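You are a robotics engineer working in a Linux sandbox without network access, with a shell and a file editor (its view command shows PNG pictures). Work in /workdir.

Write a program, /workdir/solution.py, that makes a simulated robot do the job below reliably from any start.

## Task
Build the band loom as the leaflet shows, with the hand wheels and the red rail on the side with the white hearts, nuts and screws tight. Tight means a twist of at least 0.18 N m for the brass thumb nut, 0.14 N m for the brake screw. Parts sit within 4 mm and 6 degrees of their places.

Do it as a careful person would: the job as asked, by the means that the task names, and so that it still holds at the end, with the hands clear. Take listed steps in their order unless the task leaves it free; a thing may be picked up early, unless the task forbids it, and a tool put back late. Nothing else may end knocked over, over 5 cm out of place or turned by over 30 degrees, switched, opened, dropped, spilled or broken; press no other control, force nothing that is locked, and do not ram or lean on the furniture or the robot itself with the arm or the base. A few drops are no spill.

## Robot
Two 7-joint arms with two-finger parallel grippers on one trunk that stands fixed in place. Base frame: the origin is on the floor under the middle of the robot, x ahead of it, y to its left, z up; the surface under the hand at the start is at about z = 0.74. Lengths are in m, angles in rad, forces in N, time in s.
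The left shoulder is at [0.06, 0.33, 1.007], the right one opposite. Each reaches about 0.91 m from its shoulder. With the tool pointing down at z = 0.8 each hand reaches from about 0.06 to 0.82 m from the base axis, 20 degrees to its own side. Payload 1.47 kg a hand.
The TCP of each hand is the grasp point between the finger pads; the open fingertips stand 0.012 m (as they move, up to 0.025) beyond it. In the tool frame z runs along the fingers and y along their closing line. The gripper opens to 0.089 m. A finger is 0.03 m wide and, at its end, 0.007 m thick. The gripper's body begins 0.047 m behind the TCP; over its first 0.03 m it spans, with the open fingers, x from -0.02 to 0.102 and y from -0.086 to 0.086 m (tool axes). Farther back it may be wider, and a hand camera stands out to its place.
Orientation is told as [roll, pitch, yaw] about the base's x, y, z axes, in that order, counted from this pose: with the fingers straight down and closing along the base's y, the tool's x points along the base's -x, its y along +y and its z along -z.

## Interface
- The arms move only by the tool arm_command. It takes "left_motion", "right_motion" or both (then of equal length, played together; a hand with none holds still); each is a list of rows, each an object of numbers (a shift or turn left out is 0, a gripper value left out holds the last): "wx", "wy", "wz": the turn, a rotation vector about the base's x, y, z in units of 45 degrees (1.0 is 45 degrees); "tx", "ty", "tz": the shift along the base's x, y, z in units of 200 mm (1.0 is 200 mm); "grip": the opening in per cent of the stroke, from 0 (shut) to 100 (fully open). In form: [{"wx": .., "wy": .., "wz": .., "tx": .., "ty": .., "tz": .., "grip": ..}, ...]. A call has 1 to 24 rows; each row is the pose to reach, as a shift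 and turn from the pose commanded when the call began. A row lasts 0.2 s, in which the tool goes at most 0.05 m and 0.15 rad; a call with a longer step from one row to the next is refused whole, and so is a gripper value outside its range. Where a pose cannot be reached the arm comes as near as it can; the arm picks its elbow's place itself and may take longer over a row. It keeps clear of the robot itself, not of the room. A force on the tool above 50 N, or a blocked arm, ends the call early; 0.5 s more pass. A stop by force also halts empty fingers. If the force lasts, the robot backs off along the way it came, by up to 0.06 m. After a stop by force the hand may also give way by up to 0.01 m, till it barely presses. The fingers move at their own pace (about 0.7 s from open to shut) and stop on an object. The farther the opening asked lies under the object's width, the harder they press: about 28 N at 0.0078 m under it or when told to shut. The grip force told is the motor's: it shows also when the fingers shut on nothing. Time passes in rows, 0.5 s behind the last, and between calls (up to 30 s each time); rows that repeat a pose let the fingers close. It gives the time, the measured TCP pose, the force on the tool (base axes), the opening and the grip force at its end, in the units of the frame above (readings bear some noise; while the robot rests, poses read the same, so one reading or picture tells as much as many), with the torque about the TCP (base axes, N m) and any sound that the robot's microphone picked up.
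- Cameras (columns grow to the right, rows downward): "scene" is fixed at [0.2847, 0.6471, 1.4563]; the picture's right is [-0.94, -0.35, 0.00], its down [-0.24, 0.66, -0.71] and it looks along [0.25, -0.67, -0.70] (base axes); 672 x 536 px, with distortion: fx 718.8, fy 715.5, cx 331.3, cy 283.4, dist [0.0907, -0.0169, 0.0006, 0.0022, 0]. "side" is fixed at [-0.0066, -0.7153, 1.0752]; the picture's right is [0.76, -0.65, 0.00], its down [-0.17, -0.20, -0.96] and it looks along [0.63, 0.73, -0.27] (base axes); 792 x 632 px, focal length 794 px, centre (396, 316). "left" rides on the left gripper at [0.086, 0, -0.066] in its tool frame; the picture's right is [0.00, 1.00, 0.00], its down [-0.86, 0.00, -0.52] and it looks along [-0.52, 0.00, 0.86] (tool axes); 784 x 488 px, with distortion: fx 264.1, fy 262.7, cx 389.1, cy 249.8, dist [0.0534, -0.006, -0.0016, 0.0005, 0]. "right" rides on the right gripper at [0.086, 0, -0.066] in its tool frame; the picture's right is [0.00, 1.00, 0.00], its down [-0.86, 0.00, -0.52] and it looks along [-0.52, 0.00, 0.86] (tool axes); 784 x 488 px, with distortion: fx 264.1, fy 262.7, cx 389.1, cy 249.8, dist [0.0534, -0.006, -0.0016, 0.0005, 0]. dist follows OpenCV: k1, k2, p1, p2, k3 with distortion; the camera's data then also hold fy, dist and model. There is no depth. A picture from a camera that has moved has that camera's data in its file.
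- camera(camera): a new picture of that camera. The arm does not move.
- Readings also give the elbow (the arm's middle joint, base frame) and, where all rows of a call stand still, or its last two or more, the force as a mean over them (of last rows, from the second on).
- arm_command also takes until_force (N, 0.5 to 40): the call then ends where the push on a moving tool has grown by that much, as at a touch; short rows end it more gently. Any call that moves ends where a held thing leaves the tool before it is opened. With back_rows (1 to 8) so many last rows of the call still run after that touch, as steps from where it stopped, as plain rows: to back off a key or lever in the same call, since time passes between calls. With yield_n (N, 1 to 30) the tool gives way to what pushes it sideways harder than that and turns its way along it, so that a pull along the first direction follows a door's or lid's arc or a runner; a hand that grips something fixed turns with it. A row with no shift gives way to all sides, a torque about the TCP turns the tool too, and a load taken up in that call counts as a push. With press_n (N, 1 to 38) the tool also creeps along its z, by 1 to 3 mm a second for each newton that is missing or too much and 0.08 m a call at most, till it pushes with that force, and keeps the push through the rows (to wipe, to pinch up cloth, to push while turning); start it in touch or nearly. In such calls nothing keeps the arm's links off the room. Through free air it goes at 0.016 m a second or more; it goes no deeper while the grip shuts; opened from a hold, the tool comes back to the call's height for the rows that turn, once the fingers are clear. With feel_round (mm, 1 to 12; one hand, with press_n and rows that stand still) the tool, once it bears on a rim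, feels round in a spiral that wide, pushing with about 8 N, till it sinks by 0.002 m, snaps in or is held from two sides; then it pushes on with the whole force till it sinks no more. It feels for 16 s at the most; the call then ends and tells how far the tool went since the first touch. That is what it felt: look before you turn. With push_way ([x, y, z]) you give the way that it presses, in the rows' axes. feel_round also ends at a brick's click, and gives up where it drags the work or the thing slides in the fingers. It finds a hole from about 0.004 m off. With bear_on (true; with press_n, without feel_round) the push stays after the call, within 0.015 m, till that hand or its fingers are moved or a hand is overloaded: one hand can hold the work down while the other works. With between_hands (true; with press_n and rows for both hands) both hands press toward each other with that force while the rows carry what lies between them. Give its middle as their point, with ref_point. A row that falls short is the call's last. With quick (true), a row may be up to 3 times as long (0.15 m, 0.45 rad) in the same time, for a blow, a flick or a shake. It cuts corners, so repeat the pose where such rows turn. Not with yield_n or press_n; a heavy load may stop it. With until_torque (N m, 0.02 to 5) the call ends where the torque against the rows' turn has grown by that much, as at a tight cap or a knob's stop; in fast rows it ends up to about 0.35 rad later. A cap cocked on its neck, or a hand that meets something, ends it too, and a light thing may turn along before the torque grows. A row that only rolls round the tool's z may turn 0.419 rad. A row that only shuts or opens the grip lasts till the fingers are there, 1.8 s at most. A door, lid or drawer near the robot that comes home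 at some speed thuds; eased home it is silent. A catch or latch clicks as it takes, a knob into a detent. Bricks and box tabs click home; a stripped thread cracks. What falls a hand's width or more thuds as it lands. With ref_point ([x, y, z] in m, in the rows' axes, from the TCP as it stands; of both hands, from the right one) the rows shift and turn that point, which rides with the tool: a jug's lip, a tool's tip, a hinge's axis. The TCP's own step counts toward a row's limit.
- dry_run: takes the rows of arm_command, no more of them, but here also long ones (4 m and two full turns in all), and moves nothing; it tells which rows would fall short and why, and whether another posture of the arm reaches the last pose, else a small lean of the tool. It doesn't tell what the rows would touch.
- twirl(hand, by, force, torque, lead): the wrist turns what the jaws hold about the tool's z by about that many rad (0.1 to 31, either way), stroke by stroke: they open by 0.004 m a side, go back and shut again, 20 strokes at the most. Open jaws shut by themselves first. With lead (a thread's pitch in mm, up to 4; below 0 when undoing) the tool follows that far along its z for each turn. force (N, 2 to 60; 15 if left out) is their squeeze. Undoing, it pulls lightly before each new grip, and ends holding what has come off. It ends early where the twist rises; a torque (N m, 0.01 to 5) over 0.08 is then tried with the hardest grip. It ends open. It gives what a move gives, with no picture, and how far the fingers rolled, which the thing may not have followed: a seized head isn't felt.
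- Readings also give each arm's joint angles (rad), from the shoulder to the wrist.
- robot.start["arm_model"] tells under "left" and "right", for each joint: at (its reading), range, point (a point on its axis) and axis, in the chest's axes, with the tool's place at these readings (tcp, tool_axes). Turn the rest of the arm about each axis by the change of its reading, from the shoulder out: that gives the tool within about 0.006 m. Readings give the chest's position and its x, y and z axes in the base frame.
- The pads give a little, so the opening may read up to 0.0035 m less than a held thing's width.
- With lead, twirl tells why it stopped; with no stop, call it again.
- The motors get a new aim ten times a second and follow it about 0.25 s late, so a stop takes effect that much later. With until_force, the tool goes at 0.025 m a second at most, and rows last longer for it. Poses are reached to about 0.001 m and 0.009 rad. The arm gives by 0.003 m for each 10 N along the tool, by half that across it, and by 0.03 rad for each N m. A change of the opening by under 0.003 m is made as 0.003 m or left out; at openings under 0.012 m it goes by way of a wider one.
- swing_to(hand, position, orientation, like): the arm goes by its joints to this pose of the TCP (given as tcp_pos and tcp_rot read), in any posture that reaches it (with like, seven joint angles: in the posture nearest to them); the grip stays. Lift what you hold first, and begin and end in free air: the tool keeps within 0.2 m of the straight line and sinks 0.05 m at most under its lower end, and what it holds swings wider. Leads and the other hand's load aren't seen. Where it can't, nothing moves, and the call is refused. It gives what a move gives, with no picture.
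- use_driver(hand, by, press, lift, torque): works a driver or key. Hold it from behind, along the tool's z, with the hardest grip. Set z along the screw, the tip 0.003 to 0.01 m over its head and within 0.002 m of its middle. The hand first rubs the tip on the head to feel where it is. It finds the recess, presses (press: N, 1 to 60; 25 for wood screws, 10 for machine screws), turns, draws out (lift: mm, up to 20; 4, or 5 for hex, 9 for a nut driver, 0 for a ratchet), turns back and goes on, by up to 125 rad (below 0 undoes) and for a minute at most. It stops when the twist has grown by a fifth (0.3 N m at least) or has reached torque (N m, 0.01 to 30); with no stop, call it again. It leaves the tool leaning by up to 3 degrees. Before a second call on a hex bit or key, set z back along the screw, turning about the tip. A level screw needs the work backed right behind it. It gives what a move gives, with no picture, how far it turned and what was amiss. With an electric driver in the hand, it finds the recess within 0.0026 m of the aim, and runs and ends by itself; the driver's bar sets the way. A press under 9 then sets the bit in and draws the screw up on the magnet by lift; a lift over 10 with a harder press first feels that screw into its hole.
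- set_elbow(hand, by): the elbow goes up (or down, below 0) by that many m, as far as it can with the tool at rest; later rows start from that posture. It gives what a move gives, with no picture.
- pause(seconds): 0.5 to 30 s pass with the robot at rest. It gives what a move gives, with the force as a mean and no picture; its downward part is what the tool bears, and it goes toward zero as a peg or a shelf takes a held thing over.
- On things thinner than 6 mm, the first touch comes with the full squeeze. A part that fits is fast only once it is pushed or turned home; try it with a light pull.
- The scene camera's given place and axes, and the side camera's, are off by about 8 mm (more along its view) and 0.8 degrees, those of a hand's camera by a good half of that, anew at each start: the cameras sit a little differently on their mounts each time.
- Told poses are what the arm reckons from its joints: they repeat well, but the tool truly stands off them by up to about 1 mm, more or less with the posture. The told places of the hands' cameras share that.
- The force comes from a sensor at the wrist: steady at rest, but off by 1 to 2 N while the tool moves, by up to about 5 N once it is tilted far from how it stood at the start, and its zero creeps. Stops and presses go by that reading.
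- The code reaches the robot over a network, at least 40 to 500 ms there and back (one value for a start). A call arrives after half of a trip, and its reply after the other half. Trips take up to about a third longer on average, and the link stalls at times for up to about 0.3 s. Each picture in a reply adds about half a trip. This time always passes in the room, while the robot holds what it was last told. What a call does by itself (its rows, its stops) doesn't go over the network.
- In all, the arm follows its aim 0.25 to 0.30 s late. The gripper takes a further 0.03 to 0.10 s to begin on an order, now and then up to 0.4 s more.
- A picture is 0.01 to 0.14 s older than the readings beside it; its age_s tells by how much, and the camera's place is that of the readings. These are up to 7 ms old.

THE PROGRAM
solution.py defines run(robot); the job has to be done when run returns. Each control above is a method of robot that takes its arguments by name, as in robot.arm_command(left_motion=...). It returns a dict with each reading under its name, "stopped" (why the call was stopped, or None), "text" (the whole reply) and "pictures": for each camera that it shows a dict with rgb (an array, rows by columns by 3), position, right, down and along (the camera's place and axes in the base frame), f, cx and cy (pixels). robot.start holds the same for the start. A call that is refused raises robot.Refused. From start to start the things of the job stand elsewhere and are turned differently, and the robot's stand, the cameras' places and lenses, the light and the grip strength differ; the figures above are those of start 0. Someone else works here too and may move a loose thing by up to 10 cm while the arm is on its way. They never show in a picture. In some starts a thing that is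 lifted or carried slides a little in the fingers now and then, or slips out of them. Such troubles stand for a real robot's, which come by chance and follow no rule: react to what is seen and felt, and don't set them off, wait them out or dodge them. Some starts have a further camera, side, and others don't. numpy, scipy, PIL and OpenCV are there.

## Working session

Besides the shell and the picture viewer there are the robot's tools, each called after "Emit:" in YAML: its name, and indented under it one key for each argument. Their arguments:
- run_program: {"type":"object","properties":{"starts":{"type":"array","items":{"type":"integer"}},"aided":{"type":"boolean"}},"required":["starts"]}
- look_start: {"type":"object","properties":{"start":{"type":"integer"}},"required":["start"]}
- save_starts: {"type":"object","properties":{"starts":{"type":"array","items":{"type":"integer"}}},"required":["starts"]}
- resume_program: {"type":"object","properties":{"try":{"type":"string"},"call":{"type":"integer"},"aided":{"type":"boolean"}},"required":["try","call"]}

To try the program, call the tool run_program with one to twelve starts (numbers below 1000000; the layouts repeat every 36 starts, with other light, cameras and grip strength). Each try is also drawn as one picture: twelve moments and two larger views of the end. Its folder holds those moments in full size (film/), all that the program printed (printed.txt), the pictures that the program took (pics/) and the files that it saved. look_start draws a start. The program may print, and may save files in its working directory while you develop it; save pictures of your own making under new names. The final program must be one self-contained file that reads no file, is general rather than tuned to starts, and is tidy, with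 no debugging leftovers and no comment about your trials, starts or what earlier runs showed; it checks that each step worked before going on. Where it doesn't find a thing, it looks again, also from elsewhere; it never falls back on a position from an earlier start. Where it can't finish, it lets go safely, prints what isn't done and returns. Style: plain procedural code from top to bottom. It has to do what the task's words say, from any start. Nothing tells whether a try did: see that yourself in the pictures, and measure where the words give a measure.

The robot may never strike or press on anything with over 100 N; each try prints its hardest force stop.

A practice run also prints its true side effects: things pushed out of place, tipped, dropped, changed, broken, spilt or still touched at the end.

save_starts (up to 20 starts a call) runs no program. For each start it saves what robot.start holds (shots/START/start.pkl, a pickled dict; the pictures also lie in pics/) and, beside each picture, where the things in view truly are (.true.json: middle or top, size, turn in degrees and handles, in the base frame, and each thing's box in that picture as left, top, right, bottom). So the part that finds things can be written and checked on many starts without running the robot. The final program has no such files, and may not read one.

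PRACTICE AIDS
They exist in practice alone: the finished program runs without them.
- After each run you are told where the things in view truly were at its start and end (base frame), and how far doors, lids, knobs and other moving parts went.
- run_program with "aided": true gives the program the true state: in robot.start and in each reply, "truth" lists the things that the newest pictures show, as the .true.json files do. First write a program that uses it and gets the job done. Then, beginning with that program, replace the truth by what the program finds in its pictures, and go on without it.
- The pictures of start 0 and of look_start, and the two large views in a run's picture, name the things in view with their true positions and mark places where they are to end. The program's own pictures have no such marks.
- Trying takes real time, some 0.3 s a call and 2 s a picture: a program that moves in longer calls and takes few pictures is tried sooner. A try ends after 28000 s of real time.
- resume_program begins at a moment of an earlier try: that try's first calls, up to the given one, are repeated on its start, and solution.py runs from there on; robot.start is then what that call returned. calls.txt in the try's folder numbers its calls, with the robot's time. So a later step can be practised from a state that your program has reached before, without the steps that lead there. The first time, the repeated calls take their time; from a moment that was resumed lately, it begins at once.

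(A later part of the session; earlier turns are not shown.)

```bash
cd /workdir && sed -n 1500,1915p solution.py
```

```text
def seated():
    return [seat["part"] for seat in S["seats"] if seat["part"]]


def claim(thing):
    """Notes the seat in which a thing sits, or on whose thread it stands."""
    model = S["models"][thing["kind"]]
    for seat in empty_seats(thing["kind"]):
        goal = spot_pose(seat)
        x, y, z = thing["pose"][:3, 3] - goal[:3, 3]
        z -= np.clip(z, -THREAD * bool(seat["torque"]), 0)
        angle = angles_to(model, thing["pose"][:3, :3], goal[None, :3, :3])[0]
        leeway = 3 if seat["turned"] > 6 else 1
        if length(np.array([x, y, z])) < 3 * MM * leeway and angle < np.clip(0.2 / model["radius"], 1.5, 8) * leeway:
            seat["part"] = thing


def covered(thing):
    """Whether a part lies on this one, or did when it was last seen."""
    boxes = placed_boxes(S["models"][thing["kind"]], shifted(thing["pose"], 0.01 * Z))
    parts = [(part["kind"], part["pose"]) for part in seated()]
    parts += [(part["kind"], part["last"]) for part in lost(S["things"])]
    return any(gaps(boxes, placed_boxes(S["models"][kind], T)).min() < -2 * MM
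               for kind, T in parts if T[2, 3] > thing["pose"][2, 3] + 5 * MM)


def loose(things):
    return [thing for thing in things if not any(thing is part for part in seated())]


def shift_loom(T):
    """Gives the base a new pose, and with it the parts in their seats."""
    base = every("base")[0]
    back, base["pose"] = inverse(base["pose"]), levelled(T, BASE_Z)
    for part in seated():
        part["pose"] = base["pose"] @ back @ part["pose"]


def refit(thing, views, others):
    """Fits a resting thing anew in close views; gives how well and how fully it shows there, and its pose."""
    kind = thing["kind"]
    flat = laid_flat(S["models"][kind], thing["pose"])
    give = 0.002 if flat is not None and length(step_between(flat, thing["pose"])[3:]) < 0.02 else 0.02
    spread = (0.002, 0.002, give / 20, give, give, 0.05)
    T = fit_pose(kind, thing["pose"], views, others, (6, 4, 3, 2, 1.5, 1.5), spread)
    return *agreement(kind, T, views, others), T


def follow_loom(views, held=()):
    """Measures the base anew, for the work may have dragged it; tells how well it shows."""
    base, fits = every("base")[0], []
    model, others, start = S["models"]["base"], known([base]) + list(held), base["pose"]
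    x, y, angle = (a.ravel() for a in np.meshgrid(np.arange(-24, 25, 2), np.arange(-24, 25, 2), np.arange(-6, 7)))
    tries, scores = start @ pose(np.c_[x, y, 0 * x] * MM, turn(Z, angle)), np.zeros(len(x))
    for view in views:
        edges = shown_edges(model, start, view, others)[::2]
        if len(edges):
            scores += len(edges) * outline_match(model, tries, prepared(view, "blue", ()), 2 * MM, edges)[1]
    for T, bonus in ((start, 0.03), (tries[np.argmax(scores)], 0)):
        shift_loom(T)
        score, count, T = refit(base, views, others)
        fits.append((score * (count > 0.05) + bonus, T))
    score, T = max(fits, key=lambda fit: fit[0])
    shift_loom(T if score > SURE else start)
    return score


def lose(thing):
    """Notes that a thing is not known to be where it was."""
    thing.update(last=thing["pose"], pose=None)
    for seat in S["seats"]:
        if seat["part"] is thing:
            seat["part"] = None


def check_round(views, things):
    """Makes sure that those of the things that are near by are where they were."""
    missing = []
    for thing in things:
        near = [view for view in views if length(view["camera"][:3, 3] - thing["pose"][:3, 3]) < 0.32]
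        if near and thing["kind"] not in ("mat", "leaflet", "base"):
            score, count, T = refit(thing, near, known([thing]))
            moved = len(near) > 1 and length(T[:3, 3] - thing["pose"][:3, 3]) > (3 + thing.get("doubts", 0)) * MM
            if count > 0.5 and (moved or score < 0.28 - 0.14 * thing.get("doubts", 0)):
                missing.append(thing)
    for thing in missing:
        lose(thing)
    if missing:
        raise Trouble(f"the {missing[0]['kind']} does not show where it was")


def find_again(thing):
    """Looks for a thing at its last place, then round it, then everywhere."""
    last = thing["last"][:3, 3].copy()
    views = look_closer(last, 3, 0.2 + S["models"][thing["kind"]]["size"] / 3)
    find([thing], views, last, 0.012, 0.45 - 0.05 * thing.get("doubts", 0), True)
    if thing["pose"] is None and not seek([thing], views, last, 0.14):
        if thing["kind"] not in GRIPS:
            S["things"] = [other for other in S["things"] if other is not thing]
            return
        seek_everywhere([thing], views, 1)
    stayed = length(thing["pose"][:3, 3] - thing["last"][:3, 3]) < 4 * MM
    thing.update(doubts=thing.get("doubts", 0) + 1 if stayed else 0, views=None)
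    claim(thing)


def check_loom():
    """Looks at the loom from several sides, follows it if it was moved, and checks the parts that may have left it."""
    base = every("base")[0]
    views = look_closer(on_base(0, 0, 20), 3, 0.24)
    if follow_loom(views) < SURE:
        things, S["things"] = S["things"], [thing for thing in S["things"] if thing["kind"] == "mat"]
        fits = [c for c in candidates("base", views, base["pose"][:3, 3], 0.13, False, 2) if c["merit"] > 0.25]
        S["things"] = things
        if fits:
            shift_loom(aligned(S["models"]["base"], base["pose"], max(fits, key=lambda c: c["merit"])["pose"]))
            follow_loom(views)
    parts = [seat["part"] for seat in S["seats"] if seat["part"] and not (seat["torque"] and seat["tight"])]
    check_round(views, [part for part in parts if not covered(part)])


def locate(spot, view, held=()):
    """Measures in a picture what a spot is on; tells whether that shows."""
    under = spot["on"]
    if under["kind"] == "mat":
        return True
    if follow_loom([view], held) < SURE and under["kind"] == "base":
        return False
    if under["kind"] != "base":
        score, _, T = refit(under, [view], known([under]) + list(held))
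        if score < LIKELY:
            return False
        under["pose"] = T
    return True


# ---------------------------------------------------------------- picking up and setting down

def reach_in(hand, tool):
    """Goes the last stretch along the fingers; tells whether they got there without meeting anything."""
    rows = [backed(tool, d * MM) for d in (10, 7.5, 5, 2.5, 0)]
    stopped = move(hand, backed(tool, 0.04), rest=1) or move(hand, rows, until_force=4)
    return not stopped or length(step_between(tool, tool_pose(hand))[:3]) < 3 * MM


def back_off(hand, gap):
    grip(hand, gap)
    move(hand, backed(tool_pose(hand), APPROACH), pace=0.4, rest=1)


def pick_up(way):
    """Looks at the part from close by, grips it and lifts it."""
    hand, thing, gap = way["hand"], way["thing"], way["width"] + way["play"]
    travel(hand, backed(way["take"], APPROACH), gap)
    view = take_view(hand)
    score, _, T = refit(thing, [view], known([thing]))
    step = step_between(thing["pose"], T)
    if score < 0.48 - 0.12 * thing.get("doubts", 0) or length(step[:3]) > 5 * MM * (1 + thing.get("doubts", 0)):
        lose(thing)
        raise Trouble(f"the {thing['kind']} does not show where it was")
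    tool, thing["pose"] = T @ inverse(thing["pose"]) @ way["take"], T
    check_round([view], loose(known([thing])))
    depth, reached = depth_of(thing), reach_in(hand, tool)
    if reached:
        grip(hand, 0)
    lose(thing)
    if not reached or not -2.8 * MM < finger_gap(hand) - way["width"] < 1.2 * MM:
        S["failed"].append((hand, way["take"]))
        back_off(hand, gap)
        raise Trouble(f"the {thing['kind']} was not gripped as planned")
    off = apply(inverse(tool_pose(hand)), tool[:3, 3]) * [1, 0, 1]
    thing.update(in_hand=pose(off) @ inverse(way["grip"]), width=finger_gap(hand), doubts=0)
    S["held"][hand] = thing
    if move(hand, shifted(tool_pose(hand), Z * (depth + HOVER)), pace=0.3, until_force=7):
        let_go(hand, gap)
        lose(thing)
        raise Trouble(f"the {thing['kind']} could not be lifted")


def see_in_hand(hand, view, doubt=0.1):
    """Measures how the part sits between the fingers; a slide has to fit better than no slide by the doubt."""
    thing, tool, others = S["held"][hand], view["tool"], known()
    kind, start, view = thing["kind"], view["tool"] @ thing["in_hand"], dict(view, gap=view["gap"] + 3 * MM)
    model, level = S["models"][kind], unit(np.cross(tool[:3, 1], Z))
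    axes = np.stack([level, tool[:3, 1], np.cross(level, tool[:3, 1])], 1)
    pad = pose(apply(tool, Z * (tip_reach(thing["width"]) - 6 * MM)), axes)
    expected = len(shown_edges(model, start, view, others))

    def fit(shift, angle, spread, doubt):
        guess = pad @ pose(np.array(shift) * MM, turn(Y, angle)) @ inverse(pad) @ start
        T = fit_pose(kind, guess, [view], others, (5, 4, 3, 2), (7e-4, 1e-3, spread[0], 0.003, spread[1], 0.003), axes)
        aside, across, rise, _, angle, _ = step_between(np.eye(4), inverse(pad) @ T @ inverse(start) @ pad)
        shown = min(len(shown_edges(model, T, view, others)) / max(expected, 1), 1)
        cost = doubt * (2 if -rise < 2 * MM and abs(angle) < 0.1 else 1) + 15 * abs(aside) + max(-4 * rise, 30 * rise)
        cost += (0.35 + (9 if model["round"] else 3) * doubt) * abs(angle)
        return agreement(kind, T, [view], others)[0] * shown - cost, across / MM, T

    fits = [fit((aside, across, 0), 0, (15e-5, 0.002), 0) for aside in (-1.5, 0, 1.5) for across in (-1.5, 0, 1.5)]
    across = max(fits, key=lambda fit: fit[0])[1]
    fits += [fit((0, across, -drop), angle, (0.004, 0.04), doubt)
             for drop in (-3, 0, 3, 6, 10, 15) for angle in (0, -6, 6, -13, 13, -22, 22)]
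    worth, _, T = max(fits, key=lambda fit: fit[0])
    if worth > 0.22:
        thing["in_hand"] = inverse(tool) @ T
    return worth


def line_up(way, doubt):
    """Holds the part over its spot and measures both in one picture; gives the tool pose that seats it."""
    hand, thing, spot, tool = way["hand"], way["thing"], way["spot"], way["put"]
    model, checked = S["models"][thing["kind"]], False
    for _ in range(5):
        tool = aligned(model, tool @ thing["in_hand"], spot_pose(spot)) @ inverse(thing["in_hand"])
        if length(step_between(tool, way["put"]) * np.repeat([1, 0.05], 3)) > 5 * MM and np.isinf(efforts(
                tool[None], way["width"], PLAY / 2, spot["depth"], obstacles())[HANDS.index(hand), 0]):
            raise Trouble(f"the {thing['kind']} has slid too far in the fingers")
        travel(hand, shifted(tool, Z * (spot["depth"] + HOVER)))
        view = take_view(hand)
        see_in_hand(hand, view, doubt)
        if not locate(spot, view, [dict(thing, pose=view["tool"] @ thing["in_hand"])]) and not checked:
            check_loom()
            checked = True
            continue
        better = aligned(model, tool @ thing["in_hand"], spot_pose(spot)) @ inverse(thing["in_hand"])
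        step = step_between(tool, better)
        if length(step[:3]) < 4 * MM and length(step[3:]) < 0.07:
            return better
    raise Trouble(f"the {thing['kind']} could not be lined up")


def sink(hand, goal, level=np.inf):
    """Lowers the tool gently onto a pose till it bears; below the level, it makes sure that it didn't just graze."""
    while True:
        rises = np.arange(tool_pose(hand)[2, 3] - goal[2, 3], 0, -1.25 * MM)[1:]
        stopped = move(hand, shifted(goal, np.outer(np.r_[rises, 0], Z)), until_force=4)
        if not stopped or tool_pose(hand)[2, 3] > level - 0.7 * MM:
            return
        level = tool_pose(hand)[2, 3]


def lower(hand, tool, depth, patience):
    """Lowers the part into its seat; tells how much too high it ends.

    Where it meets a rim, it is lifted a little and tried at the likeliest place that has not failed yet,
    and rather on the side to which the rim pushes it.
    """
    across = unit(tool[:3, 1] * [1, 1, 0])
    grid = np.stack(np.meshgrid(np.arange(-16, 17), np.arange(-12, 13)), 2) * 0.2
    prior, shifts = np.exp(-length(grid / [0.8, 0.6])), MM * grid @ [np.cross(Z, across), across]
    aim, lift, level, tries, unloaded = tool, depth + HOVER, np.inf, 0, contact_force(hand)
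    while True:
        move(hand, [pose([*tool_pose(hand)[:2, 3], tool[2, 3] + lift], tool[:3, :3]), shifted(aim, lift * Z)], rest=1)
        sink(hand, shifted(aim, -5 * MM * Z), tool[2, 3] + level)
        here, push = tool_pose(hand)[:3, 3], (contact_force(hand) - unloaded)[:2]
        left, tries = here[2] - tool[2, 3], tries - 1
        if left < level - 3 * MM:
            level, aims, chances, tries = left, shifted(aim, shifts), prior, 6 if left < SLACK else patience
        if left < 2 * MM or not tries:
            return left
        away = aims[..., :2, 3] - here[:2]
        chances = chances * (1 - 0.85 * np.exp(-(length(away) / (0.55 * MM)) ** 4))
        chances = chances * (1 - 0.3 * np.exp(-(length(aims[..., :2, 3] - aim[:2, 3]) / (0.4 * MM)) ** 2))
        chances = chances * np.exp(np.clip(length(push) - 1.2, 0, 1) * np.tanh(away @ unit(push) / (0.5 * MM)))
        aim, lift = aims.reshape(-1, 4, 4)[np.argmax(cv2.GaussianBlur(chances, (0, 0), 2))], left + 2.5 * MM


def let_go(hand, gap):
    thing = S["held"][hand]
    thing["pose"], S["held"][hand] = tool_pose(hand) @ thing["in_hand"], None
    back_off(hand, gap)


def set_down(way):
    """Sets the held part in its spot, lets go, and sees that it stays there.

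    A toppled post that will not enter its pit is taken to be on its head.  A screw may roll or tip on the mat,
    and a part that is put aside may have sat askew in the fingers, so these have to be found anew.
    """
    hand, thing, spot, left = way["hand"], way["thing"], way["spot"], 0
    for doubt in (0.1, 0.03):
        tool = line_up(way, doubt)
        if spot["depth"]:
            left = lower(hand, tool, spot["depth"], 10 if thing.get("toppled") else 32)
        else:
            sink(hand, shifted(tool, -0.015 * Z))
        if left < SLACK:
            break
        move(hand, shifted(tool_pose(hand), Z * (spot["depth"] + HOVER - left)), pace=0.2)
    else:
        if thing.get("toppled") and left < 0.02:
            thing["in_hand"] = thing["in_hand"] @ pose(R=turn(Y, 180))
        raise Trouble(f"the {thing['kind']} did not go in")
    let_go(hand, way["width"] + way["play"])
    view = take_view(hand)
    shown = locate(spot, view, [thing])
    thing["pose"] = aligned(S["models"][thing["kind"]], thing["pose"], spot_pose(spot))
    score, _, T = refit(thing, [view], known([thing]))
    step = step_between(thing["pose"], T)
    if "torque" in spot:
        spot.update(tight=not spot["torque"], turned=0)
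    if not shown or left > 3 * MM or score < 0.35 or length(step[:3]) > 2.5 * MM or length(step[3:]) > 0.08:
        lose(thing)
        raise Trouble(f"the {thing['kind']} needs a second look")
    if spot["on"]["kind"] == "mat" or "rail" in thing["kind"]:
        thing["pose"] = T
    claim(thing)
    if spot["on"]["kind"] == "mat" and (thing["kind"] == "screw" or "take" not in way):
        lose(thing)
    check_round([view], loose(known([thing])))


def put_aside(hand):
    """Sets the held part down on the mat or back in its holder; failing that, on what is under it."""
    thing, mat, around = S["held"][hand], every("mat")[0], obstacles()
    see_in_hand(hand, take_view(hand))
    grips = dict(tools=inverse(thing["in_hand"])[None], widths=np.array([thing["width"]]))
    spots = stopovers(thing, around)
    if thing["kind"] in HOLDERS and any(length(holder["pose"][:2, 3] - thing["last"][:2, 3]) < 0.01
                                        for holder in every(HOLDERS[thing["kind"]])):
        spots.append(make_spot(mat, inverse(mat["pose"]) @ thing["last"], 0.018))
    here, ways = tool_pose(hand), []
    for spot in spots:
        costs, tools = holds(thing["kind"], spot, around, grips, np.array([True]), PLAY / 2)
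        cost, put = costs[HANDS.index(hand), 0], tools[HANDS.index(hand), 0]
        cost += 3 * length(put[:3, 3] - here[:3, 3]) - 100 * spot["depth"]
        ways.append(dict(cost=cost, hand=hand, thing=thing, spot=spot, put=put, width=thing["width"], play=PLAY / 2))
    ways.sort(key=lambda way: way["cost"])
    for way in [way for way in ways if way["cost"] < 99][:2]:
        try:
            return set_down(way)
        except Trouble:
            if not S["held"][hand]:
                raise
    if ways:
        here = tool_pose(hand)
        travel(hand, pose([*spot_pose(ways[0]["spot"])[:2, 3], max(here[2, 3], CRUISE_Z + 0.048)], here[:3, :3]))
    let_down(hand)


def let_down(hand):
    """Lowers the held part till it bears on whatever is under it, and lets go."""
    thing = S["held"][hand]
    sink(hand, shifted(tool_pose(hand), Z * (TABLE_Z - tool_pose(hand)[2, 3])))
    let_go(hand, thing["width"] + PLAY)
    lose(thing)


def push_free(thing):
    """Pushes a part that can't be gripped where it lies into the open, with shut fingers."""
    thing["doubts"] = 1
    way = way_out(thing)
    hand, tool = way["hand"], way["tool"]
    S["failed"].append((hand, tool))
    travel(hand, backed(tool, APPROACH), 0)
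    reached = reach_in(hand, tool)
    if reached and way["on_top"]:
        sink(hand, shifted(tool, -8 * MM * Z))
        move(hand, shifted(tool_pose(hand), way["shift"]), pace=0.05, press_n=4, push_way=[0, 0, -1])
    elif reached:
        move(hand, shifted(tool, way["shift"]), pace=0.2, until_force=5)
        move(hand, shifted(tool_pose(hand), -4 * MM * unit(way["shift"])))
    back_off(hand, 0)


def fasten(seat):
    """Grips a nut or screw that stands on its thread from above, and turns it till it is tight."""
    thing, kind = seat["part"], seat["kind"]
    radius, underside = S["models"][kind]["drums"][0, :2]
    gap, rise = 2 * radius + PLAY, underside + 2 * MM + tip_reach(2 * radius) - THREAD
    tools = pose(spot_pose(seat)[:3, 3] + rise * Z, turn(Z, np.arange(0, 360, 15)) @ TOOL_AT_ZERO)
    costs = efforts(tools, 2 * radius, PLAY, HOVER, obstacles([thing]))
    k, g = np.unravel_index(np.argmin(costs), costs.shape)
    if np.isinf(costs[k, g]):
        raise Blocked(f"the {kind} can't be reached from above")
    hand = HANDS[k]
    travel(hand, backed(tools[g], APPROACH), gap)
    on_thread(seat, take_view(hand))
    home, stopped = pose(spot_pose(seat)[:3, 3] + rise * Z, tools[g, :3, :3]), None
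    if not reach_in(hand, backed(home, THREAD - thread_run(seat))):
        stopped = "the fingers met something"
        S["failed"].append((hand, tools[g]))
    for _ in range(0 if stopped else 4):
        reply = command("twirl", hand=hand, by=15, lead=PITCH / MM, torque=seat["torque"])
        stopped, seat["turned"] = reply["stopped"], seat["turned"] + abs(reply["fingers rolled"])
        if stopped:
            break
        if tool_pose(hand)[2, 3] < home[2, 3] + 0.5 * MM:
            move(hand, backed(tool_pose(hand), 2.5 * MM))
    back_off(hand, gap)
    drop = on_thread(seat, take_view(hand))
    if "torque" not in str(stopped) or max(drop, thread_run(seat)) < 0.75 * THREAD:
        lose(thing)
        raise Trouble(f"the {kind} is not tight: {stopped}")
    seat["tight"] = True
    thing["pose"] = aligned(S["models"][kind], thing["pose"], shifted(spot_pose(seat), -THREAD * Z))


def thread_run(seat):
    """How far the turns made so far should have taken a nut or screw down its thread."""
    return min(seat["turned"] * PITCH / (2 * np.pi), THREAD)


def on_thread(seat, view):
    """Makes sure that a nut or screw is on its thread, and measures how far down it is."""
    thing, kind = seat["part"], seat["kind"]
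    shown, axis, others = locate(seat, view), spot_pose(seat), known([thing])
    spread = (4e-4, 4e-4, 0.004, 0.01, 0.01, 1e-4)
    fits = [fit_pose(kind, shifted(axis, -drop * Z), [view], others, spread=spread)
            for drop in np.arange(0, 1.1 * THREAD, THREAD / 2)]
    score, T = max(((agreement(kind, T, [view], others)[0], T) for T in fits), key=lambda fit: fit[0])
    thing["pose"] = shifted(axis, -thread_run(seat) * Z)
    if score * (shown or thing.get("doubts", 0) > 0) < 0.3 - 0.1 * thing.get("doubts", 0):
        lose(thing)
        raise Trouble(f"the {kind} does not show on its thread")
    return axis[2, 3] - T[2, 3]
```

Emit:
run_program:
  starts: [2016,2018,2019,2021,2022,2023,2025,2026,2028,2029,2031]
  aided: false

```text
start 2016: the program ran to its end; ended at 1591 s after 458 calls; force stops 0; side effects: none; picture: runs/027_start2016/film.png
truly, at the start (base frame, m): notched post middle [0.694, 0.022, 0.774], turned 49.0 degrees; notched post middle [0.54, 0.27, 0.782], turned -97.0 degrees; notched post middle [0.654, 0.354, 0.782], turned 150.0 degrees; notched post middle [0.657, 0.195, 0.782], turned 167.0 degrees; grooved post middle [0.524, 0.328, 0.782], turned -136.0 degrees; wooden washer middle [0.428, 0.187, 0.752], turned 14.0 degrees; grooved post middle [0.722, 0.253, 0.774], turned -70.0 degrees; wooden washer middle [0.487, 0.274, 0.752], turned 171.0 degrees; warp beam middle [0.512, -0.245, 0.77], turned -90.0 degrees; cloth beam middle [0.512, -0.315, 0.77], turned -90.0 degrees; brake rail middle [0.365, -0.02, 0.757], turned -90.0 degrees; plain rail middle [0.631, 0.026, 0.757], turned -94.0 degrees; rigid heddle middle [0.56, -0.405, 0.796], turned -90.0 degrees; brass thumb nut middle [0.317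, -0.005, 0.755], turned -24.0 degrees; brass thumb nut middle [0.348, 0.255, 0.755], turned 123.0 degrees; brake screw middle [0.389, -0.33, 0.761], turned -70.0 degrees
truly, at the end (base frame, m): notched post middle [0.442, 0.091, 0.79], turned 89.0 degrees; notched post middle [0.578, 0.09, 0.79], turned 89.0 degrees; notched post middle [0.439, -0.129, 0.79], turned 89.0 degrees; notched post middle [0.576, -0.13, 0.79], turned 90.0 degrees; grooved post middle [0.45, -0.019, 0.79], turned 89.0 degrees; wooden washer middle [0.441, -0.018, 0.84], turned 44.0 degrees; grooved post middle [0.568, -0.02, 0.79], turned -90.0 degrees; wooden washer middle [0.577, -0.02, 0.84], turned 90.0 degrees; warp beam middle [0.503, 0.09, 0.81], turned -91.0 degrees; cloth beam middle [0.5, -0.13, 0.81], turned -91.0 degrees; brake rail middle [0.441, -0.019, 0.827], turned -91.0 degrees; plain rail middle [0.577, -0.021, 0.827], turned -91.0 degrees; rigid heddle middle [0.509, -0.02, 0.817], turned -91.0 degrees; brass thumb nut middle [0.441, -0.019, 0.851], turned -21.0 degrees; brass thumb nut middle [0.577, -0.02, 0.851], turned 80.0 degrees; brake screw middle [0.443, 0.091, 0.832], turned 97.0 degrees
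Trying again: the screw does not show where it was
The loom is built.

start 2018: the program ran to its end; ended at 1641 s after 491 calls; force stops 0; side effects: none; picture: runs/027_start2018/film.png
truly, at the start (base frame, m): notched post middle [0.537, 0.296, 0.782], turned -9.0 degrees; notched post middle [0.46, 0.39, 0.782], turned 130.0 degrees; notched post middle [0.607, 0.148, 0.756], turned -149.0 degrees; notched post middle [0.632, 0.36, 0.749], turned -115.0 degrees; grooved post middle [0.389, 0.379, 0.782], turned -27.0 degrees; wooden washer middle [0.285, 0.392, 0.752], turned -161.0 degrees; grooved post middle [0.689, 0.37, 0.774], turned -161.0 degrees; wooden washer middle [0.378, 0.444, 0.752], turned -143.0 degrees; warp beam middle [0.412, -0.145, 0.77], turned -90.0 degrees; cloth beam middle [0.412, -0.215, 0.77], turned -90.0 degrees; brake rail middle [0.265, 0.08, 0.757], turned -90.0 degrees; plain rail middle [0.542, 0.08, 0.757], turned -90.0 degrees; rigid heddle middle [0.46, -0.305, 0.796], turned -90.0 degrees; brass thumb nut middle [0.212, 0.224, 0.755], turned -57.0 degrees; brass thumb nut middle [0.314, 0.445, 0.755], turned 19.0 degrees; brake screw middle [0.391, -0.271, 0.761], turned -105.0 degrees
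truly, at the end (base frame, m): notched post middle [0.48, -0.029, 0.79], turned -90.0 degrees; notched post middle [0.344, -0.029, 0.79], turned 90.0 degrees; notched post middle [0.479, 0.192, 0.79], turned 90.0 degrees; notched post middle [0.343, 0.191, 0.79], turned 90.0 degrees; grooved post middle [0.47, 0.081, 0.79], turned -90.0 degrees; wooden washer middle [0.343, 0.081, 0.84], turned 84.0 degrees; grooved post middle [0.352, 0.081, 0.79], turned 90.0 degrees; wooden washer middle [0.479, 0.081, 0.84], turned 112.0 degrees; warp beam middle [0.402, 0.192, 0.81], turned -90.0 degrees; cloth beam middle [0.405, -0.028, 0.81], turned -90.0 degrees; brake rail middle [0.343, 0.081, 0.827], turned -90.0 degrees; plain rail middle [0.479, 0.081, 0.827], turned -90.0 degrees; rigid heddle middle [0.412, 0.082, 0.817], turned -90.0 degrees; brass thumb nut middle [0.343, 0.081, 0.851], turned -56.0 degrees; brass thumb nut middle [0.479, 0.082, 0.851], turned -53.0 degrees; brake screw middle [0.344, -0.029, 0.832], turned -60.0 degrees
Trying again: the screw does not show where it was
Trying again: the screw needs a second look
The loom is built.

start 2019: the program ran to its end; ended at 1741 s after 497 calls; force stops 0; side effects: none; picture: runs/027_start2019/film.png
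truly, at the start (base frame, m): notched post middle [0.741, 0.234, 0.774], turned -90.0 degrees; notched post middle [0.64, 0.342, 0.782], turned -134.0 degrees; notched post middle [0.764, 0.324, 0.756], turned -6.0 degrees; notched post middle [0.867, 0.289, 0.774], turned -83.0 degrees; grooved post middle [0.581, 0.308, 0.782], turned 6.0 degrees; wooden washer middle [0.471, 0.447, 0.752], turned -106.0 degrees; grooved post middle [0.76, 0.168, 0.756], turned -165.0 degrees; wooden washer middle [0.518, 0.354, 0.752], turned -152.0 degrees; warp beam middle [0.562, -0.195, 0.77], turned -90.0 degrees; cloth beam middle [0.562, -0.265, 0.77], turned -90.0 degrees; brake rail middle [0.415, 0.03, 0.757], turned -90.0 degrees; plain rail middle [0.702, -0.062, 0.757], turned -92.0 degrees; rigid heddle middle [0.61, -0.355, 0.796], turned -90.0 degrees; brass thumb nut middle [0.441, 0.277, 0.755], turned -153.0 degrees; brass thumb nut middle [0.421, 0.216, 0.755], turned 161.0 degrees; brake screw middle [0.473, -0.313, 0.761], turned -108.0 degrees
truly, at the end (base frame, m): notched post middle [0.63, -0.08, 0.79], turned -90.0 degrees; notched post middle [0.493, -0.08, 0.79], turned 90.0 degrees; notched post middle [0.493, 0.14, 0.79], turned -90.0 degrees; notched post middle [0.629, 0.14, 0.79], turned -90.0 degrees; grooved post middle [0.62, 0.031, 0.79], turned -90.0 degrees; wooden washer middle [0.63, 0.03, 0.84], turned 149.0 degrees; grooved post middle [0.502, 0.03, 0.79], turned 90.0 degrees; wooden washer middle [0.493, 0.031, 0.84], turned 125.0 degrees; warp beam middle [0.552, 0.14, 0.81], turned -90.0 degrees; cloth beam middle [0.554, -0.08, 0.81], turned -90.0 degrees; brake rail middle [0.492, 0.029, 0.827], turned -90.0 degrees;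 plain rail middle [0.63, 0.03, 0.827], turned -90.0 degrees; rigid heddle middle [0.561, 0.031, 0.817], turned -90.0 degrees; brass thumb nut middle [0.493, 0.03, 0.851], turned 174.0 degrees; brass thumb nut middle [0.629, 0.03, 0.851], turned 138.0 degrees; brake screw middle [0.492, 0.139, 0.832], turned 135.0 degrees
Trying again: the screw needs a second look
The loom is built.

start 2021: the program ran to its end; ended at 1812 s after 568 calls; force stops 0; side effects: none; picture: runs/027_start2021/film.png
truly, at the start (base frame, m): notched post middle [0.857, 0.454, 0.774], turned -164.0 degrees; notched post middle [0.72, 0.444, 0.782], turned 81.0 degrees; notched post middle [0.802, 0.331, 0.782], turned 38.0 degrees; notched post middle [0.776, 0.377, 0.782], turned -147.0 degrees; grooved post middle [0.709, 0.526, 0.782], turned -2.0 degrees; wooden washer middle [0.529, 0.392, 0.752], turned 151.0 degrees; grooved post middle [0.703, 0.382, 0.782], turned 127.0 degrees; wooden washer middle [0.631, 0.47, 0.752], turned -40.0 degrees; warp beam middle [0.662, -0.095, 0.77], turned -90.0 degrees; cloth beam middle [0.662, -0.165, 0.77], turned -90.0 degrees; brake rail middle [0.515, 0.185, 0.757], turned 85.0 degrees; plain rail middle [0.809, -0.148, 0.757], turned -81.0 degrees; rigid heddle middle [0.71, -0.255, 0.796], turned -90.0 degrees; brass thumb nut middle [0.452, 0.181, 0.75], turned -21.0 degrees; brass thumb nut middle [0.517, 0.494, 0.755], turned 29.0 degrees; brake screw middle [0.565, -0.223, 0.761], turned -176.0 degrees
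truly, at the end (base frame, m): notched post middle [0.592, 0.242, 0.79], turned 90.0 degrees; notched post middle [0.59, 0.022, 0.79], turned -90.0 degrees; notched post middle [0.726, 0.021, 0.79], turned 90.0 degrees; notched post middle [0.728, 0.241, 0.79], turned 90.0 degrees; grooved post middle [0.718, 0.131, 0.79], turned -90.0 degrees; wooden washer middle [0.591, 0.131, 0.84], turned 56.0 degrees; grooved post middle [0.6, 0.132, 0.79], turned 89.0 degrees; wooden washer middle [0.726, 0.131, 0.84], turned -145.0 degrees; warp beam middle [0.653, 0.241, 0.81], turned 89.0 degrees; cloth beam middle [0.651, 0.021, 0.81], turned -90.0 degrees; brake rail middle [0.591, 0.132, 0.827], turned 89.0 degrees; plain rail middle [0.728, 0.131, 0.827], turned 90.0 degrees; rigid heddle middle [0.659, 0.131, 0.817], turned 90.0 degrees; brass thumb nut middle [0.591, 0.132, 0.851], turned 83.0 degrees; brass thumb nut middle [0.727, 0.131, 0.851], turned 11.0 degrees; brake screw middle [0.592, 0.242, 0.832], turned 115.0 degrees
Trying again: the warp beam slipped out of the fingers
Trying again: the nut slipped out of the fingers
Trying again: the nut slipped out of the fingers
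Trying again: the nut needs a second look
Trying again: the screw needs a second look
The loom is built.

start 2022: the program ran to its end; ended at 1782 s after 566 calls; force stops 0; side effects: none; picture: runs/027_start2022/film.png
truly, at the start (base frame, m): notched post middle [0.587, 0.215, 0.782], turned 123.0 degrees; notched post middle [0.452, 0.449, 0.782], turned -29.0 degrees; notched post middle [0.712, 0.426, 0.774], turned -180.0 degrees; notched post middle [0.565, 0.367, 0.782], turned 136.0 degrees; grooved post middle [0.509, 0.422, 0.782], turned -59.0 degrees; wooden washer middle [0.398, 0.508, 0.752], turned 35.0 degrees; grooved post middle [0.663, 0.468, 0.758], turned 77.0 degrees; wooden washer middle [0.415, 0.395, 0.752], turned -5.0 degrees; warp beam middle [0.462, -0.095, 0.77], turned -90.0 degrees; cloth beam middle [0.462, -0.165, 0.77], turned -90.0 degrees; brake rail middle [0.315, 0.13, 0.757], turned -90.0 degrees; plain rail middle [0.598, 0.03, 0.757], turned 88.0 degrees; rigid heddle middle [0.51, -0.255, 0.796], turned -90.0 degrees; brass thumb nut middle [0.281, 0.337, 0.755], turned 51.0 degrees; brass thumb nut middle [0.252, 0.409, 0.75], turned 15.0 degrees; brake screw middle [0.418, -0.285, 0.761], turned -33.0 degrees
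truly, at the end (base frame, m): notched post middle [0.391, 0.02, 0.79], turned 90.0 degrees; notched post middle [0.527, 0.24, 0.79], turned 90.0 degrees; notched post middle [0.391, 0.24, 0.79], turned 90.0 degrees; notched post middle [0.527, 0.02, 0.79], turned 90.0 degrees; grooved post middle [0.518, 0.13, 0.79], turned -90.0 degrees; wooden washer middle [0.527, 0.129, 0.84], turned -90.0 degrees; grooved post middle [0.4, 0.13, 0.79], turned 90.0 degrees; wooden washer middle [0.391, 0.13, 0.84], turned -110.0 degrees; warp beam middle [0.452, 0.241, 0.81], turned -90.0 degrees; cloth beam middle [0.453, 0.02, 0.81], turned -90.0 degrees; brake rail middle [0.391, 0.131, 0.827], turned -90.0 degrees; plain rail middle [0.528, 0.13, 0.827], turned 90.0 degrees; rigid heddle middle [0.46, 0.13, 0.817], turned -90.0 degrees; brass thumb nut middle [0.527, 0.13, 0.851], turned 4.0 degrees; brass thumb nut middle [0.391, 0.13, 0.851], turned -132.0 degrees; brake screw middle [0.392, 0.241, 0.832], turned 121.0 degrees
Trying again: the grooved post slipped out of the fingers
Trying again: the nut does not show where it was
Trying again: the screw needs a second look
The loom is built.

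start 2023: the program ran to its end; ended at 1659 s after 483 calls; force stops 0; side effects: none; picture: runs/027_start2023/film.png
truly, at the start (base frame, m): notched post middle [0.747, 0.152, 0.774], turned -100.0 degrees; notched post middle [0.541, 0.429, 0.782], turned 74.0 degrees; notched post middle [0.785, 0.384, 0.749], turned -94.0 degrees; notched post middle [0.714, 0.322, 0.782], turned -141.0 degrees; grooved post middle [0.608, 0.384, 0.782], turned -100.0 degrees; wooden washer middle [0.361, 0.164, 0.752], turned 122.0 degrees; grooved post middle [0.788, 0.423, 0.774], turned -90.0 degrees; wooden washer middle [0.573, 0.337, 0.752], turned -109.0 degrees; warp beam middle [0.562, -0.195, 0.77], turned -90.0 degrees; cloth beam middle [0.562, -0.265, 0.77], turned -90.0 degrees; brake rail middle [0.442, 0.024, 0.757], turned 93.0 degrees; plain rail middle [0.688, -0.066, 0.757], turned -85.0 degrees; rigid heddle middle [0.61, -0.355, 0.796], turned -90.0 degrees; brass thumb nut middle [0.559, 0.231, 0.755], turned 46.0 degrees; brass thumb nut middle [0.617, 0.444, 0.755], turned -79.0 degrees; brake screw middle [0.406, -0.374, 0.761], turned 88.0 degrees
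truly, at the end (base frame, m): notched post middle [0.627, 0.141, 0.79], turned -90.0 degrees; notched post middle [0.627, -0.08, 0.79], turned 90.0 degrees; notched post middle [0.491, 0.14, 0.79], turned -90.0 degrees; notched post middle [0.491, -0.08, 0.79], turned 90.0 degrees; grooved post middle [0.618, 0.03, 0.79], turned -90.0 degrees; wooden washer middle [0.628, 0.031, 0.84], turned 157.0 degrees; grooved post middle [0.5, 0.03, 0.79], turned 90.0 degrees; wooden washer middle [0.491, 0.03, 0.84], turned 162.0 degrees; warp beam middle [0.551, 0.14, 0.81], turned -90.0 degrees; cloth beam middle [0.551, -0.08, 0.81], turned -90.0 degrees; brake rail middle [0.492, 0.03, 0.827], turned 90.0 degrees; plain rail middle [0.628, 0.031, 0.827], turned -90.0 degrees; rigid heddle middle [0.56, 0.03, 0.817], turned -90.0 degrees; brass thumb nut middle [0.491, 0.03, 0.851], turned -58.0 degrees; brass thumb nut middle [0.627, 0.03, 0.851], turned 172.0 degrees; brake screw middle [0.492, 0.14, 0.832], turned -106.0 degrees
Trying again: no way to grip the notched post was found
Trying again: the nut slipped out of the fingers
Trying again: the screw does not show where it was
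Trying again: the heddle needs a second look
The loom is built.

start 2025: the program ran to its end; ended at 3462 s after 1358 calls; force stops 0; side effects: none; picture: runs/027_start2025/film.png
truly, at the start (base frame, m): notched post middle [0.719, 0.211, 0.756], turned -7.0 degrees; notched post middle [0.509, 0.342, 0.782], turned 82.0 degrees; notched post middle [0.733, 0.438, 0.749], turned 95.0 degrees; notched post middle [0.633, 0.245, 0.782], turned -163.0 degrees; grooved post middle [0.491, 0.407, 0.782], turned -85.0 degrees; wooden washer middle [0.443, 0.282, 0.752], turned -90.0 degrees; grooved post middle [0.71, 0.306, 0.758], turned 78.0 degrees; wooden washer middle [0.575, 0.392, 0.752], turned 16.0 degrees; warp beam middle [0.512, -0.195, 0.77], turned -90.0 degrees; cloth beam middle [0.512, -0.265, 0.77], turned -90.0 degrees; brake rail middle [0.365, 0.03, 0.757], turned -90.0 degrees; plain rail middle [0.642, 0.03, 0.757], turned -90.0 degrees; rigid heddle middle [0.56, -0.355, 0.796], turned -90.0 degrees; brass thumb nut middle [0.423, 0.386, 0.755], turned 133.0 degrees; brass thumb nut middle [0.325, 0.11, 0.755], turned -7.0 degrees; brake screw middle [0.469, -0.338, 0.761], turned 34.0 degrees
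truly, at the end (base frame, m): notched post middle [0.442, 0.14, 0.79], turned -90.0 degrees; notched post middle [0.578, -0.08, 0.79], turned 90.0 degrees; notched post middle [0.578, 0.14, 0.79], turned 90.0 degrees; notched post middle [0.442, -0.08, 0.79], turned 90.0 degrees; grooved post middle [0.544, 0.463, 0.762], turned 90.0 degrees; wooden washer middle [0.443, 0.282, 0.752], turned -90.0 degrees; grooved post middle [0.71, 0.306, 0.758], turned 78.0 degrees; wooden washer middle [0.576, 0.391, 0.752], turned 17.0 degrees; warp beam middle [0.512, -0.195, 0.77], turned -90.0 degrees; cloth beam middle [0.512, -0.265, 0.77], turned -90.0 degrees; brake rail middle [0.365, 0.03, 0.757], turned -90.0 degrees; plain rail middle [0.642, 0.03, 0.757], turned -90.0 degrees; rigid heddle middle [0.56, -0.355, 0.796], turned -90.0 degrees; brass thumb nut middle [0.423, 0.386, 0.755], turned 133.0 degrees; brass thumb nut middle [0.325, 0.11, 0.755], turned -7.0 degrees; brake screw middle [0.469, -0.338, 0.761], turned 34.0 degrees
Trying again: the notched post slipped out of the fingers
Trying again: the grooved post slipped out of the fingers
Trying again: the grooved post does not show where it was
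Trying again: the grooved post was not found
Trying again: the grooved post does not show where it was
Trying again: the grooved post was not found
Trying again: the grooved post was not found
Trying again: the grooved post was not found
Trying again: the grooved post was not found
Trying again: the grooved post was not found
Trying again: the grooved post was not found
Trying again: the grooved post was not found
Trying again: the grooved post was not found
Trying again: the grooved post does not show where it was
Trying again: the grooved post was not found
Trying again: the grooved post does not show where it was
Giving up (Trouble): the grooved post does not show where it was
Not done: grooved post, grooved post, warp beam, cloth beam, red rail, blue rail, washer, washer, nut, nut, screw, screw, heddle

start 2026: the program ran to its end; ended at 1592 s after 475 calls; force stops 0; side effects: none; picture: runs/027_start2026/film.png
truly, at the start (base frame, m): notched post middle [0.742, 0.012, 0.774], turned 169.0 degrees; notched post middle [0.616, 0.369, 0.782], turned 15.0 degrees; notched post middle [0.641, 0.22, 0.782], turned -31.0 degrees; notched post middle [0.677, 0.387, 0.782], turned 148.0 degrees; grooved post middle [0.542, 0.376, 0.782], turned 62.0 degrees; wooden washer middle [0.366, 0.116, 0.752], turned -125.0 degrees; grooved post middle [0.79, 0.221, 0.774], turned -121.0 degrees; wooden washer middle [0.547, 0.248, 0.752], turned 163.0 degrees; warp beam middle [0.562, -0.245, 0.77], turned -90.0 degrees; cloth beam middle [0.562, -0.315, 0.77], turned -90.0 degrees; brake rail middle [0.415, -0.02, 0.757], turned -90.0 degrees; plain rail middle [0.692, -0.02, 0.757], turned -90.0 degrees; rigid heddle middle [0.61, -0.405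, 0.796], turned -90.0 degrees; brass thumb nut middle [0.459, 0.388, 0.755], turned 14.0 degrees; brass thumb nut middle [0.58, 0.174, 0.755], turned -115.0 degrees; brake screw middle [0.436, -0.339, 0.761], turned -144.0 degrees
truly, at the end (base frame, m): notched post middle [0.628, -0.132, 0.79], turned 90.0 degrees; notched post middle [0.492, -0.132, 0.79], turned -90.0 degrees; notched post middle [0.492, 0.088, 0.79], turned -90.0 degrees; notched post middle [0.628, 0.088, 0.79], turned 90.0 degrees; grooved post middle [0.619, -0.022, 0.79], turned -90.0 degrees; wooden washer middle [0.491, -0.022, 0.84], turned -168.0 degrees; grooved post middle [0.501, -0.022, 0.79], turned 90.0 degrees; wooden washer middle [0.628, -0.022, 0.84], turned 89.0 degrees; warp beam middle [0.552, 0.087, 0.81], turned -90.0 degrees; cloth beam middle [0.552, -0.131, 0.81], turned -90.0 degrees; brake rail middle [0.492, -0.022, 0.827], turned -90.0 degrees; plain rail middle [0.627, -0.022, 0.827], turned -90.0 degrees; rigid heddle middle [0.559, -0.022, 0.817], turned -90.0 degrees; brass thumb nut middle [0.628, -0.022, 0.851], turned -40.0 degrees; brass thumb nut middle [0.492, -0.022, 0.851], turned 126.0 degrees; brake screw middle [0.491, 0.088, 0.832], turned 151.0 degrees
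Trying again: the nut needs a second look
The loom is built.

start 2028: the program ran to its end; ended at 1649 s after 500 calls; force stops 0; side effects: none; picture: runs/027_start2028/film.png
truly, at the start (base frame, m): notched post middle [0.717, 0.395, 0.774], turned 126.0 degrees; notched post middle [0.451, 0.324, 0.782], turned 0.0 degrees; notched post middle [0.694, 0.052, 0.774], turned 81.0 degrees; notched post middle [0.635, 0.345, 0.782], turned -7.0 degrees; grooved post middle [0.474, 0.386, 0.782], turned 96.0 degrees; wooden washer middle [0.504, 0.265, 0.752], turned -91.0 degrees; grooved post middle [0.713, 0.281, 0.772], turned 155.0 degrees; wooden washer middle [0.499, 0.318, 0.752], turned 39.0 degrees; warp beam middle [0.512, -0.195, 0.77], turned -90.0 degrees; cloth beam middle [0.512, -0.265, 0.77], turned -90.0 degrees; brake rail middle [0.365, 0.03, 0.757], turned -90.0 degrees; plain rail middle [0.642, 0.03, 0.757], turned -90.0 degrees; rigid heddle middle [0.56, -0.355, 0.796], turned -90.0 degrees; brass thumb nut middle [0.459, 0.469, 0.753], turned -176.0 degrees; brass thumb nut middle [0.328, 0.03, 0.755], turned 93.0 degrees; brake screw middle [0.393, -0.287, 0.764], turned -100.0 degrees
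truly, at the end (base frame, m): notched post middle [0.576, -0.081, 0.79], turned 90.0 degrees; notched post middle [0.44, -0.081, 0.79], turned -90.0 degrees; notched post middle [0.44, 0.139, 0.79], turned -90.0 degrees; notched post middle [0.575, 0.139, 0.79], turned -90.0 degrees; grooved post middle [0.566, 0.029, 0.79], turned -90.0 degrees; wooden washer middle [0.575, 0.029, 0.84], turned -136.0 degrees; grooved post middle [0.448, 0.029, 0.79], turned 90.0 degrees; wooden washer middle [0.439, 0.028, 0.84], turned -53.0 degrees; warp beam middle [0.5, 0.139, 0.81], turned -90.0 degrees; cloth beam middle [0.5, -0.081, 0.81], turned -90.0 degrees; brake rail middle [0.44, 0.028, 0.827], turned -90.0 degrees; plain rail middle [0.575, 0.029, 0.827], turned -90.0 degrees; rigid heddle middle [0.507, 0.029, 0.817], turned -90.0 degrees; brass thumb nut middle [0.44, 0.029, 0.851], turned 70.0 degrees; brass thumb nut middle [0.576, 0.029, 0.851], turned 105.0 degrees; brake screw middle [0.44, 0.138, 0.832], turned -131.0 degrees
Trying again: the screw does not show where it was
Trying again: the screw needs a second look
The loom is built.

start 2029: the program ran to its end; ended at 1918 s after 537 calls; force stops 0; side effects: none; picture: runs/027_start2029/film.png
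truly, at the start (base frame, m): notched post middle [0.56, 0.262, 0.782], turned -169.0 degrees; notched post middle [0.362, 0.466, 0.782], turned 71.0 degrees; notched post middle [0.671, 0.437, 0.774], turned 49.0 degrees; notched post middle [0.613, 0.316, 0.774], turned -142.0 degrees; grooved post middle [0.441, 0.346, 0.782], turned 120.0 degrees; wooden washer middle [0.235, 0.132, 0.752], turned 176.0 degrees; grooved post middle [0.545, 0.307, 0.782], turned 4.0 degrees; wooden washer middle [0.36, 0.348, 0.752], turned -120.0 degrees; warp beam middle [0.412, -0.145, 0.77], turned -90.0 degrees; cloth beam middle [0.412, -0.215, 0.77], turned -90.0 degrees; brake rail middle [0.286, 0.085, 0.757], turned 93.0 degrees; plain rail middle [0.586, 0.057, 0.749], turned -90.0 degrees; rigid heddle middle [0.46, -0.305, 0.796], turned -90.0 degrees; brass thumb nut middle [0.319, 0.467, 0.755], turned -105.0 degrees; brass thumb nut middle [0.251, 0.463, 0.755], turned -148.0 degrees; brake screw middle [0.384, -0.271, 0.761], turned -164.0 degrees
truly, at the end (base frame, m): notched post middle [0.34, 0.19, 0.79], turned -90.0 degrees; notched post middle [0.475, -0.03, 0.79], turned 90.0 degrees; notched post middle [0.476, 0.19, 0.79], turned 90.0 degrees; notched post middle [0.339, -0.03, 0.79], turned 90.0 degrees; grooved post middle [0.349, 0.08, 0.79], turned 90.0 degrees; wooden washer middle [0.475, 0.079, 0.84], turned -164.0 degrees; grooved post middle [0.467, 0.08, 0.79], turned -90.0 degrees; wooden washer middle [0.34, 0.08, 0.84], turned 151.0 degrees; warp beam middle [0.399, 0.19, 0.81], turned -90.0 degrees; cloth beam middle [0.4, -0.029, 0.81], turned -90.0 degrees; brake rail middle [0.34, 0.08, 0.827], turned 91.0 degrees; plain rail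 middle [0.475, 0.079, 0.827], turned -90.0 degrees; rigid heddle middle [0.408, 0.079, 0.817], turned -90.0 degrees; brass thumb nut middle [0.475, 0.08, 0.851], turned -179.0 degrees; brass thumb nut middle [0.339, 0.08, 0.851], turned 123.0 degrees; brake screw middle [0.339, 0.19, 0.832], turned 71.0 degrees
Trying again: the grooved post needs a second look
Trying again: the screw does not show where it was
The loom is built.

start 2031: the program ran to its end; ended at 1737 s after 551 calls; force stops 0; side effects: none; picture: runs/027_start2031/film.png
truly, at the start (base frame, m): notched post middle [0.741, 0.143, 0.774], turned 44.0 degrees; notched post middle [0.624, 0.391, 0.782], turned -37.0 degrees; notched post middle [0.679, 0.263, 0.782], turned 30.0 degrees; notched post middle [0.783, 0.373, 0.774], turned -127.0 degrees; grooved post middle [0.546, 0.457, 0.782], turned 140.0 degrees; wooden washer middle [0.424, 0.468, 0.752], turned -116.0 degrees; grooved post middle [0.765, 0.414, 0.758], turned -95.0 degrees; wooden washer middle [0.559, 0.346, 0.752], turned 87.0 degrees; warp beam middle [0.562, -0.145, 0.77], turned -90.0 degrees; cloth beam middle [0.562, -0.215, 0.77], turned -90.0 degrees; brake rail middle [0.415, 0.08, 0.757], turned -90.0 degrees; plain rail middle [0.692, 0.08, 0.757], turned -90.0 degrees; rigid heddle middle [0.61, -0.305, 0.796], turned -90.0 degrees; brass thumb nut middle [0.408, 0.361, 0.755], turned 170.0 degrees; brass thumb nut middle [0.351, 0.303, 0.75], turned -6.0 degrees; brake screw middle [0.685, -0.335, 0.761], turned 177.0 degrees
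truly, at the end (base frame, m): notched post middle [0.625, 0.19, 0.79], turned 91.0 degrees; notched post middle [0.628, -0.03, 0.79], turned -89.0 degrees; notched post middle [0.492, -0.032, 0.79], turned -89.0 degrees; notched post middle [0.489, 0.188, 0.79], turned -89.0 degrees; grooved post middle [0.617, 0.08, 0.79], turned -89.0 degrees; wooden washer middle [0.49, 0.078, 0.84], turned 139.0 degrees; grooved post middle [0.5, 0.079, 0.79], turned 90.0 degrees; wooden washer middle [0.627, 0.079, 0.84], turned -2.0 degrees; warp beam middle [0.55, 0.189, 0.81], turned -89.0 degrees; cloth beam middle [0.552, -0.031, 0.81], turned -89.0 degrees; brake rail middle [0.491, 0.077, 0.827], turned -89.0 degrees; plain rail middle [0.626, 0.079, 0.827], turned -89.0 degrees; rigid heddle middle [0.559, 0.08, 0.817], turned -89.0 degrees; brass thumb nut middle [0.626, 0.08, 0.851], turned 136.0 degrees; brass thumb nut middle [0.49, 0.078, 0.851], turned -39.0 degrees; brake screw middle [0.492, -0.033, 0.832], turned -55.0 degrees
Trying again: the nut slipped out of the fingers
Trying again: the screw does not show where it was
Trying again: the screw needs a second look
Trying again: the screw does not show where it was
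Trying again: the screw was not gripped as planned
Trying again: the heddle needs a second look
The loom is built.
```

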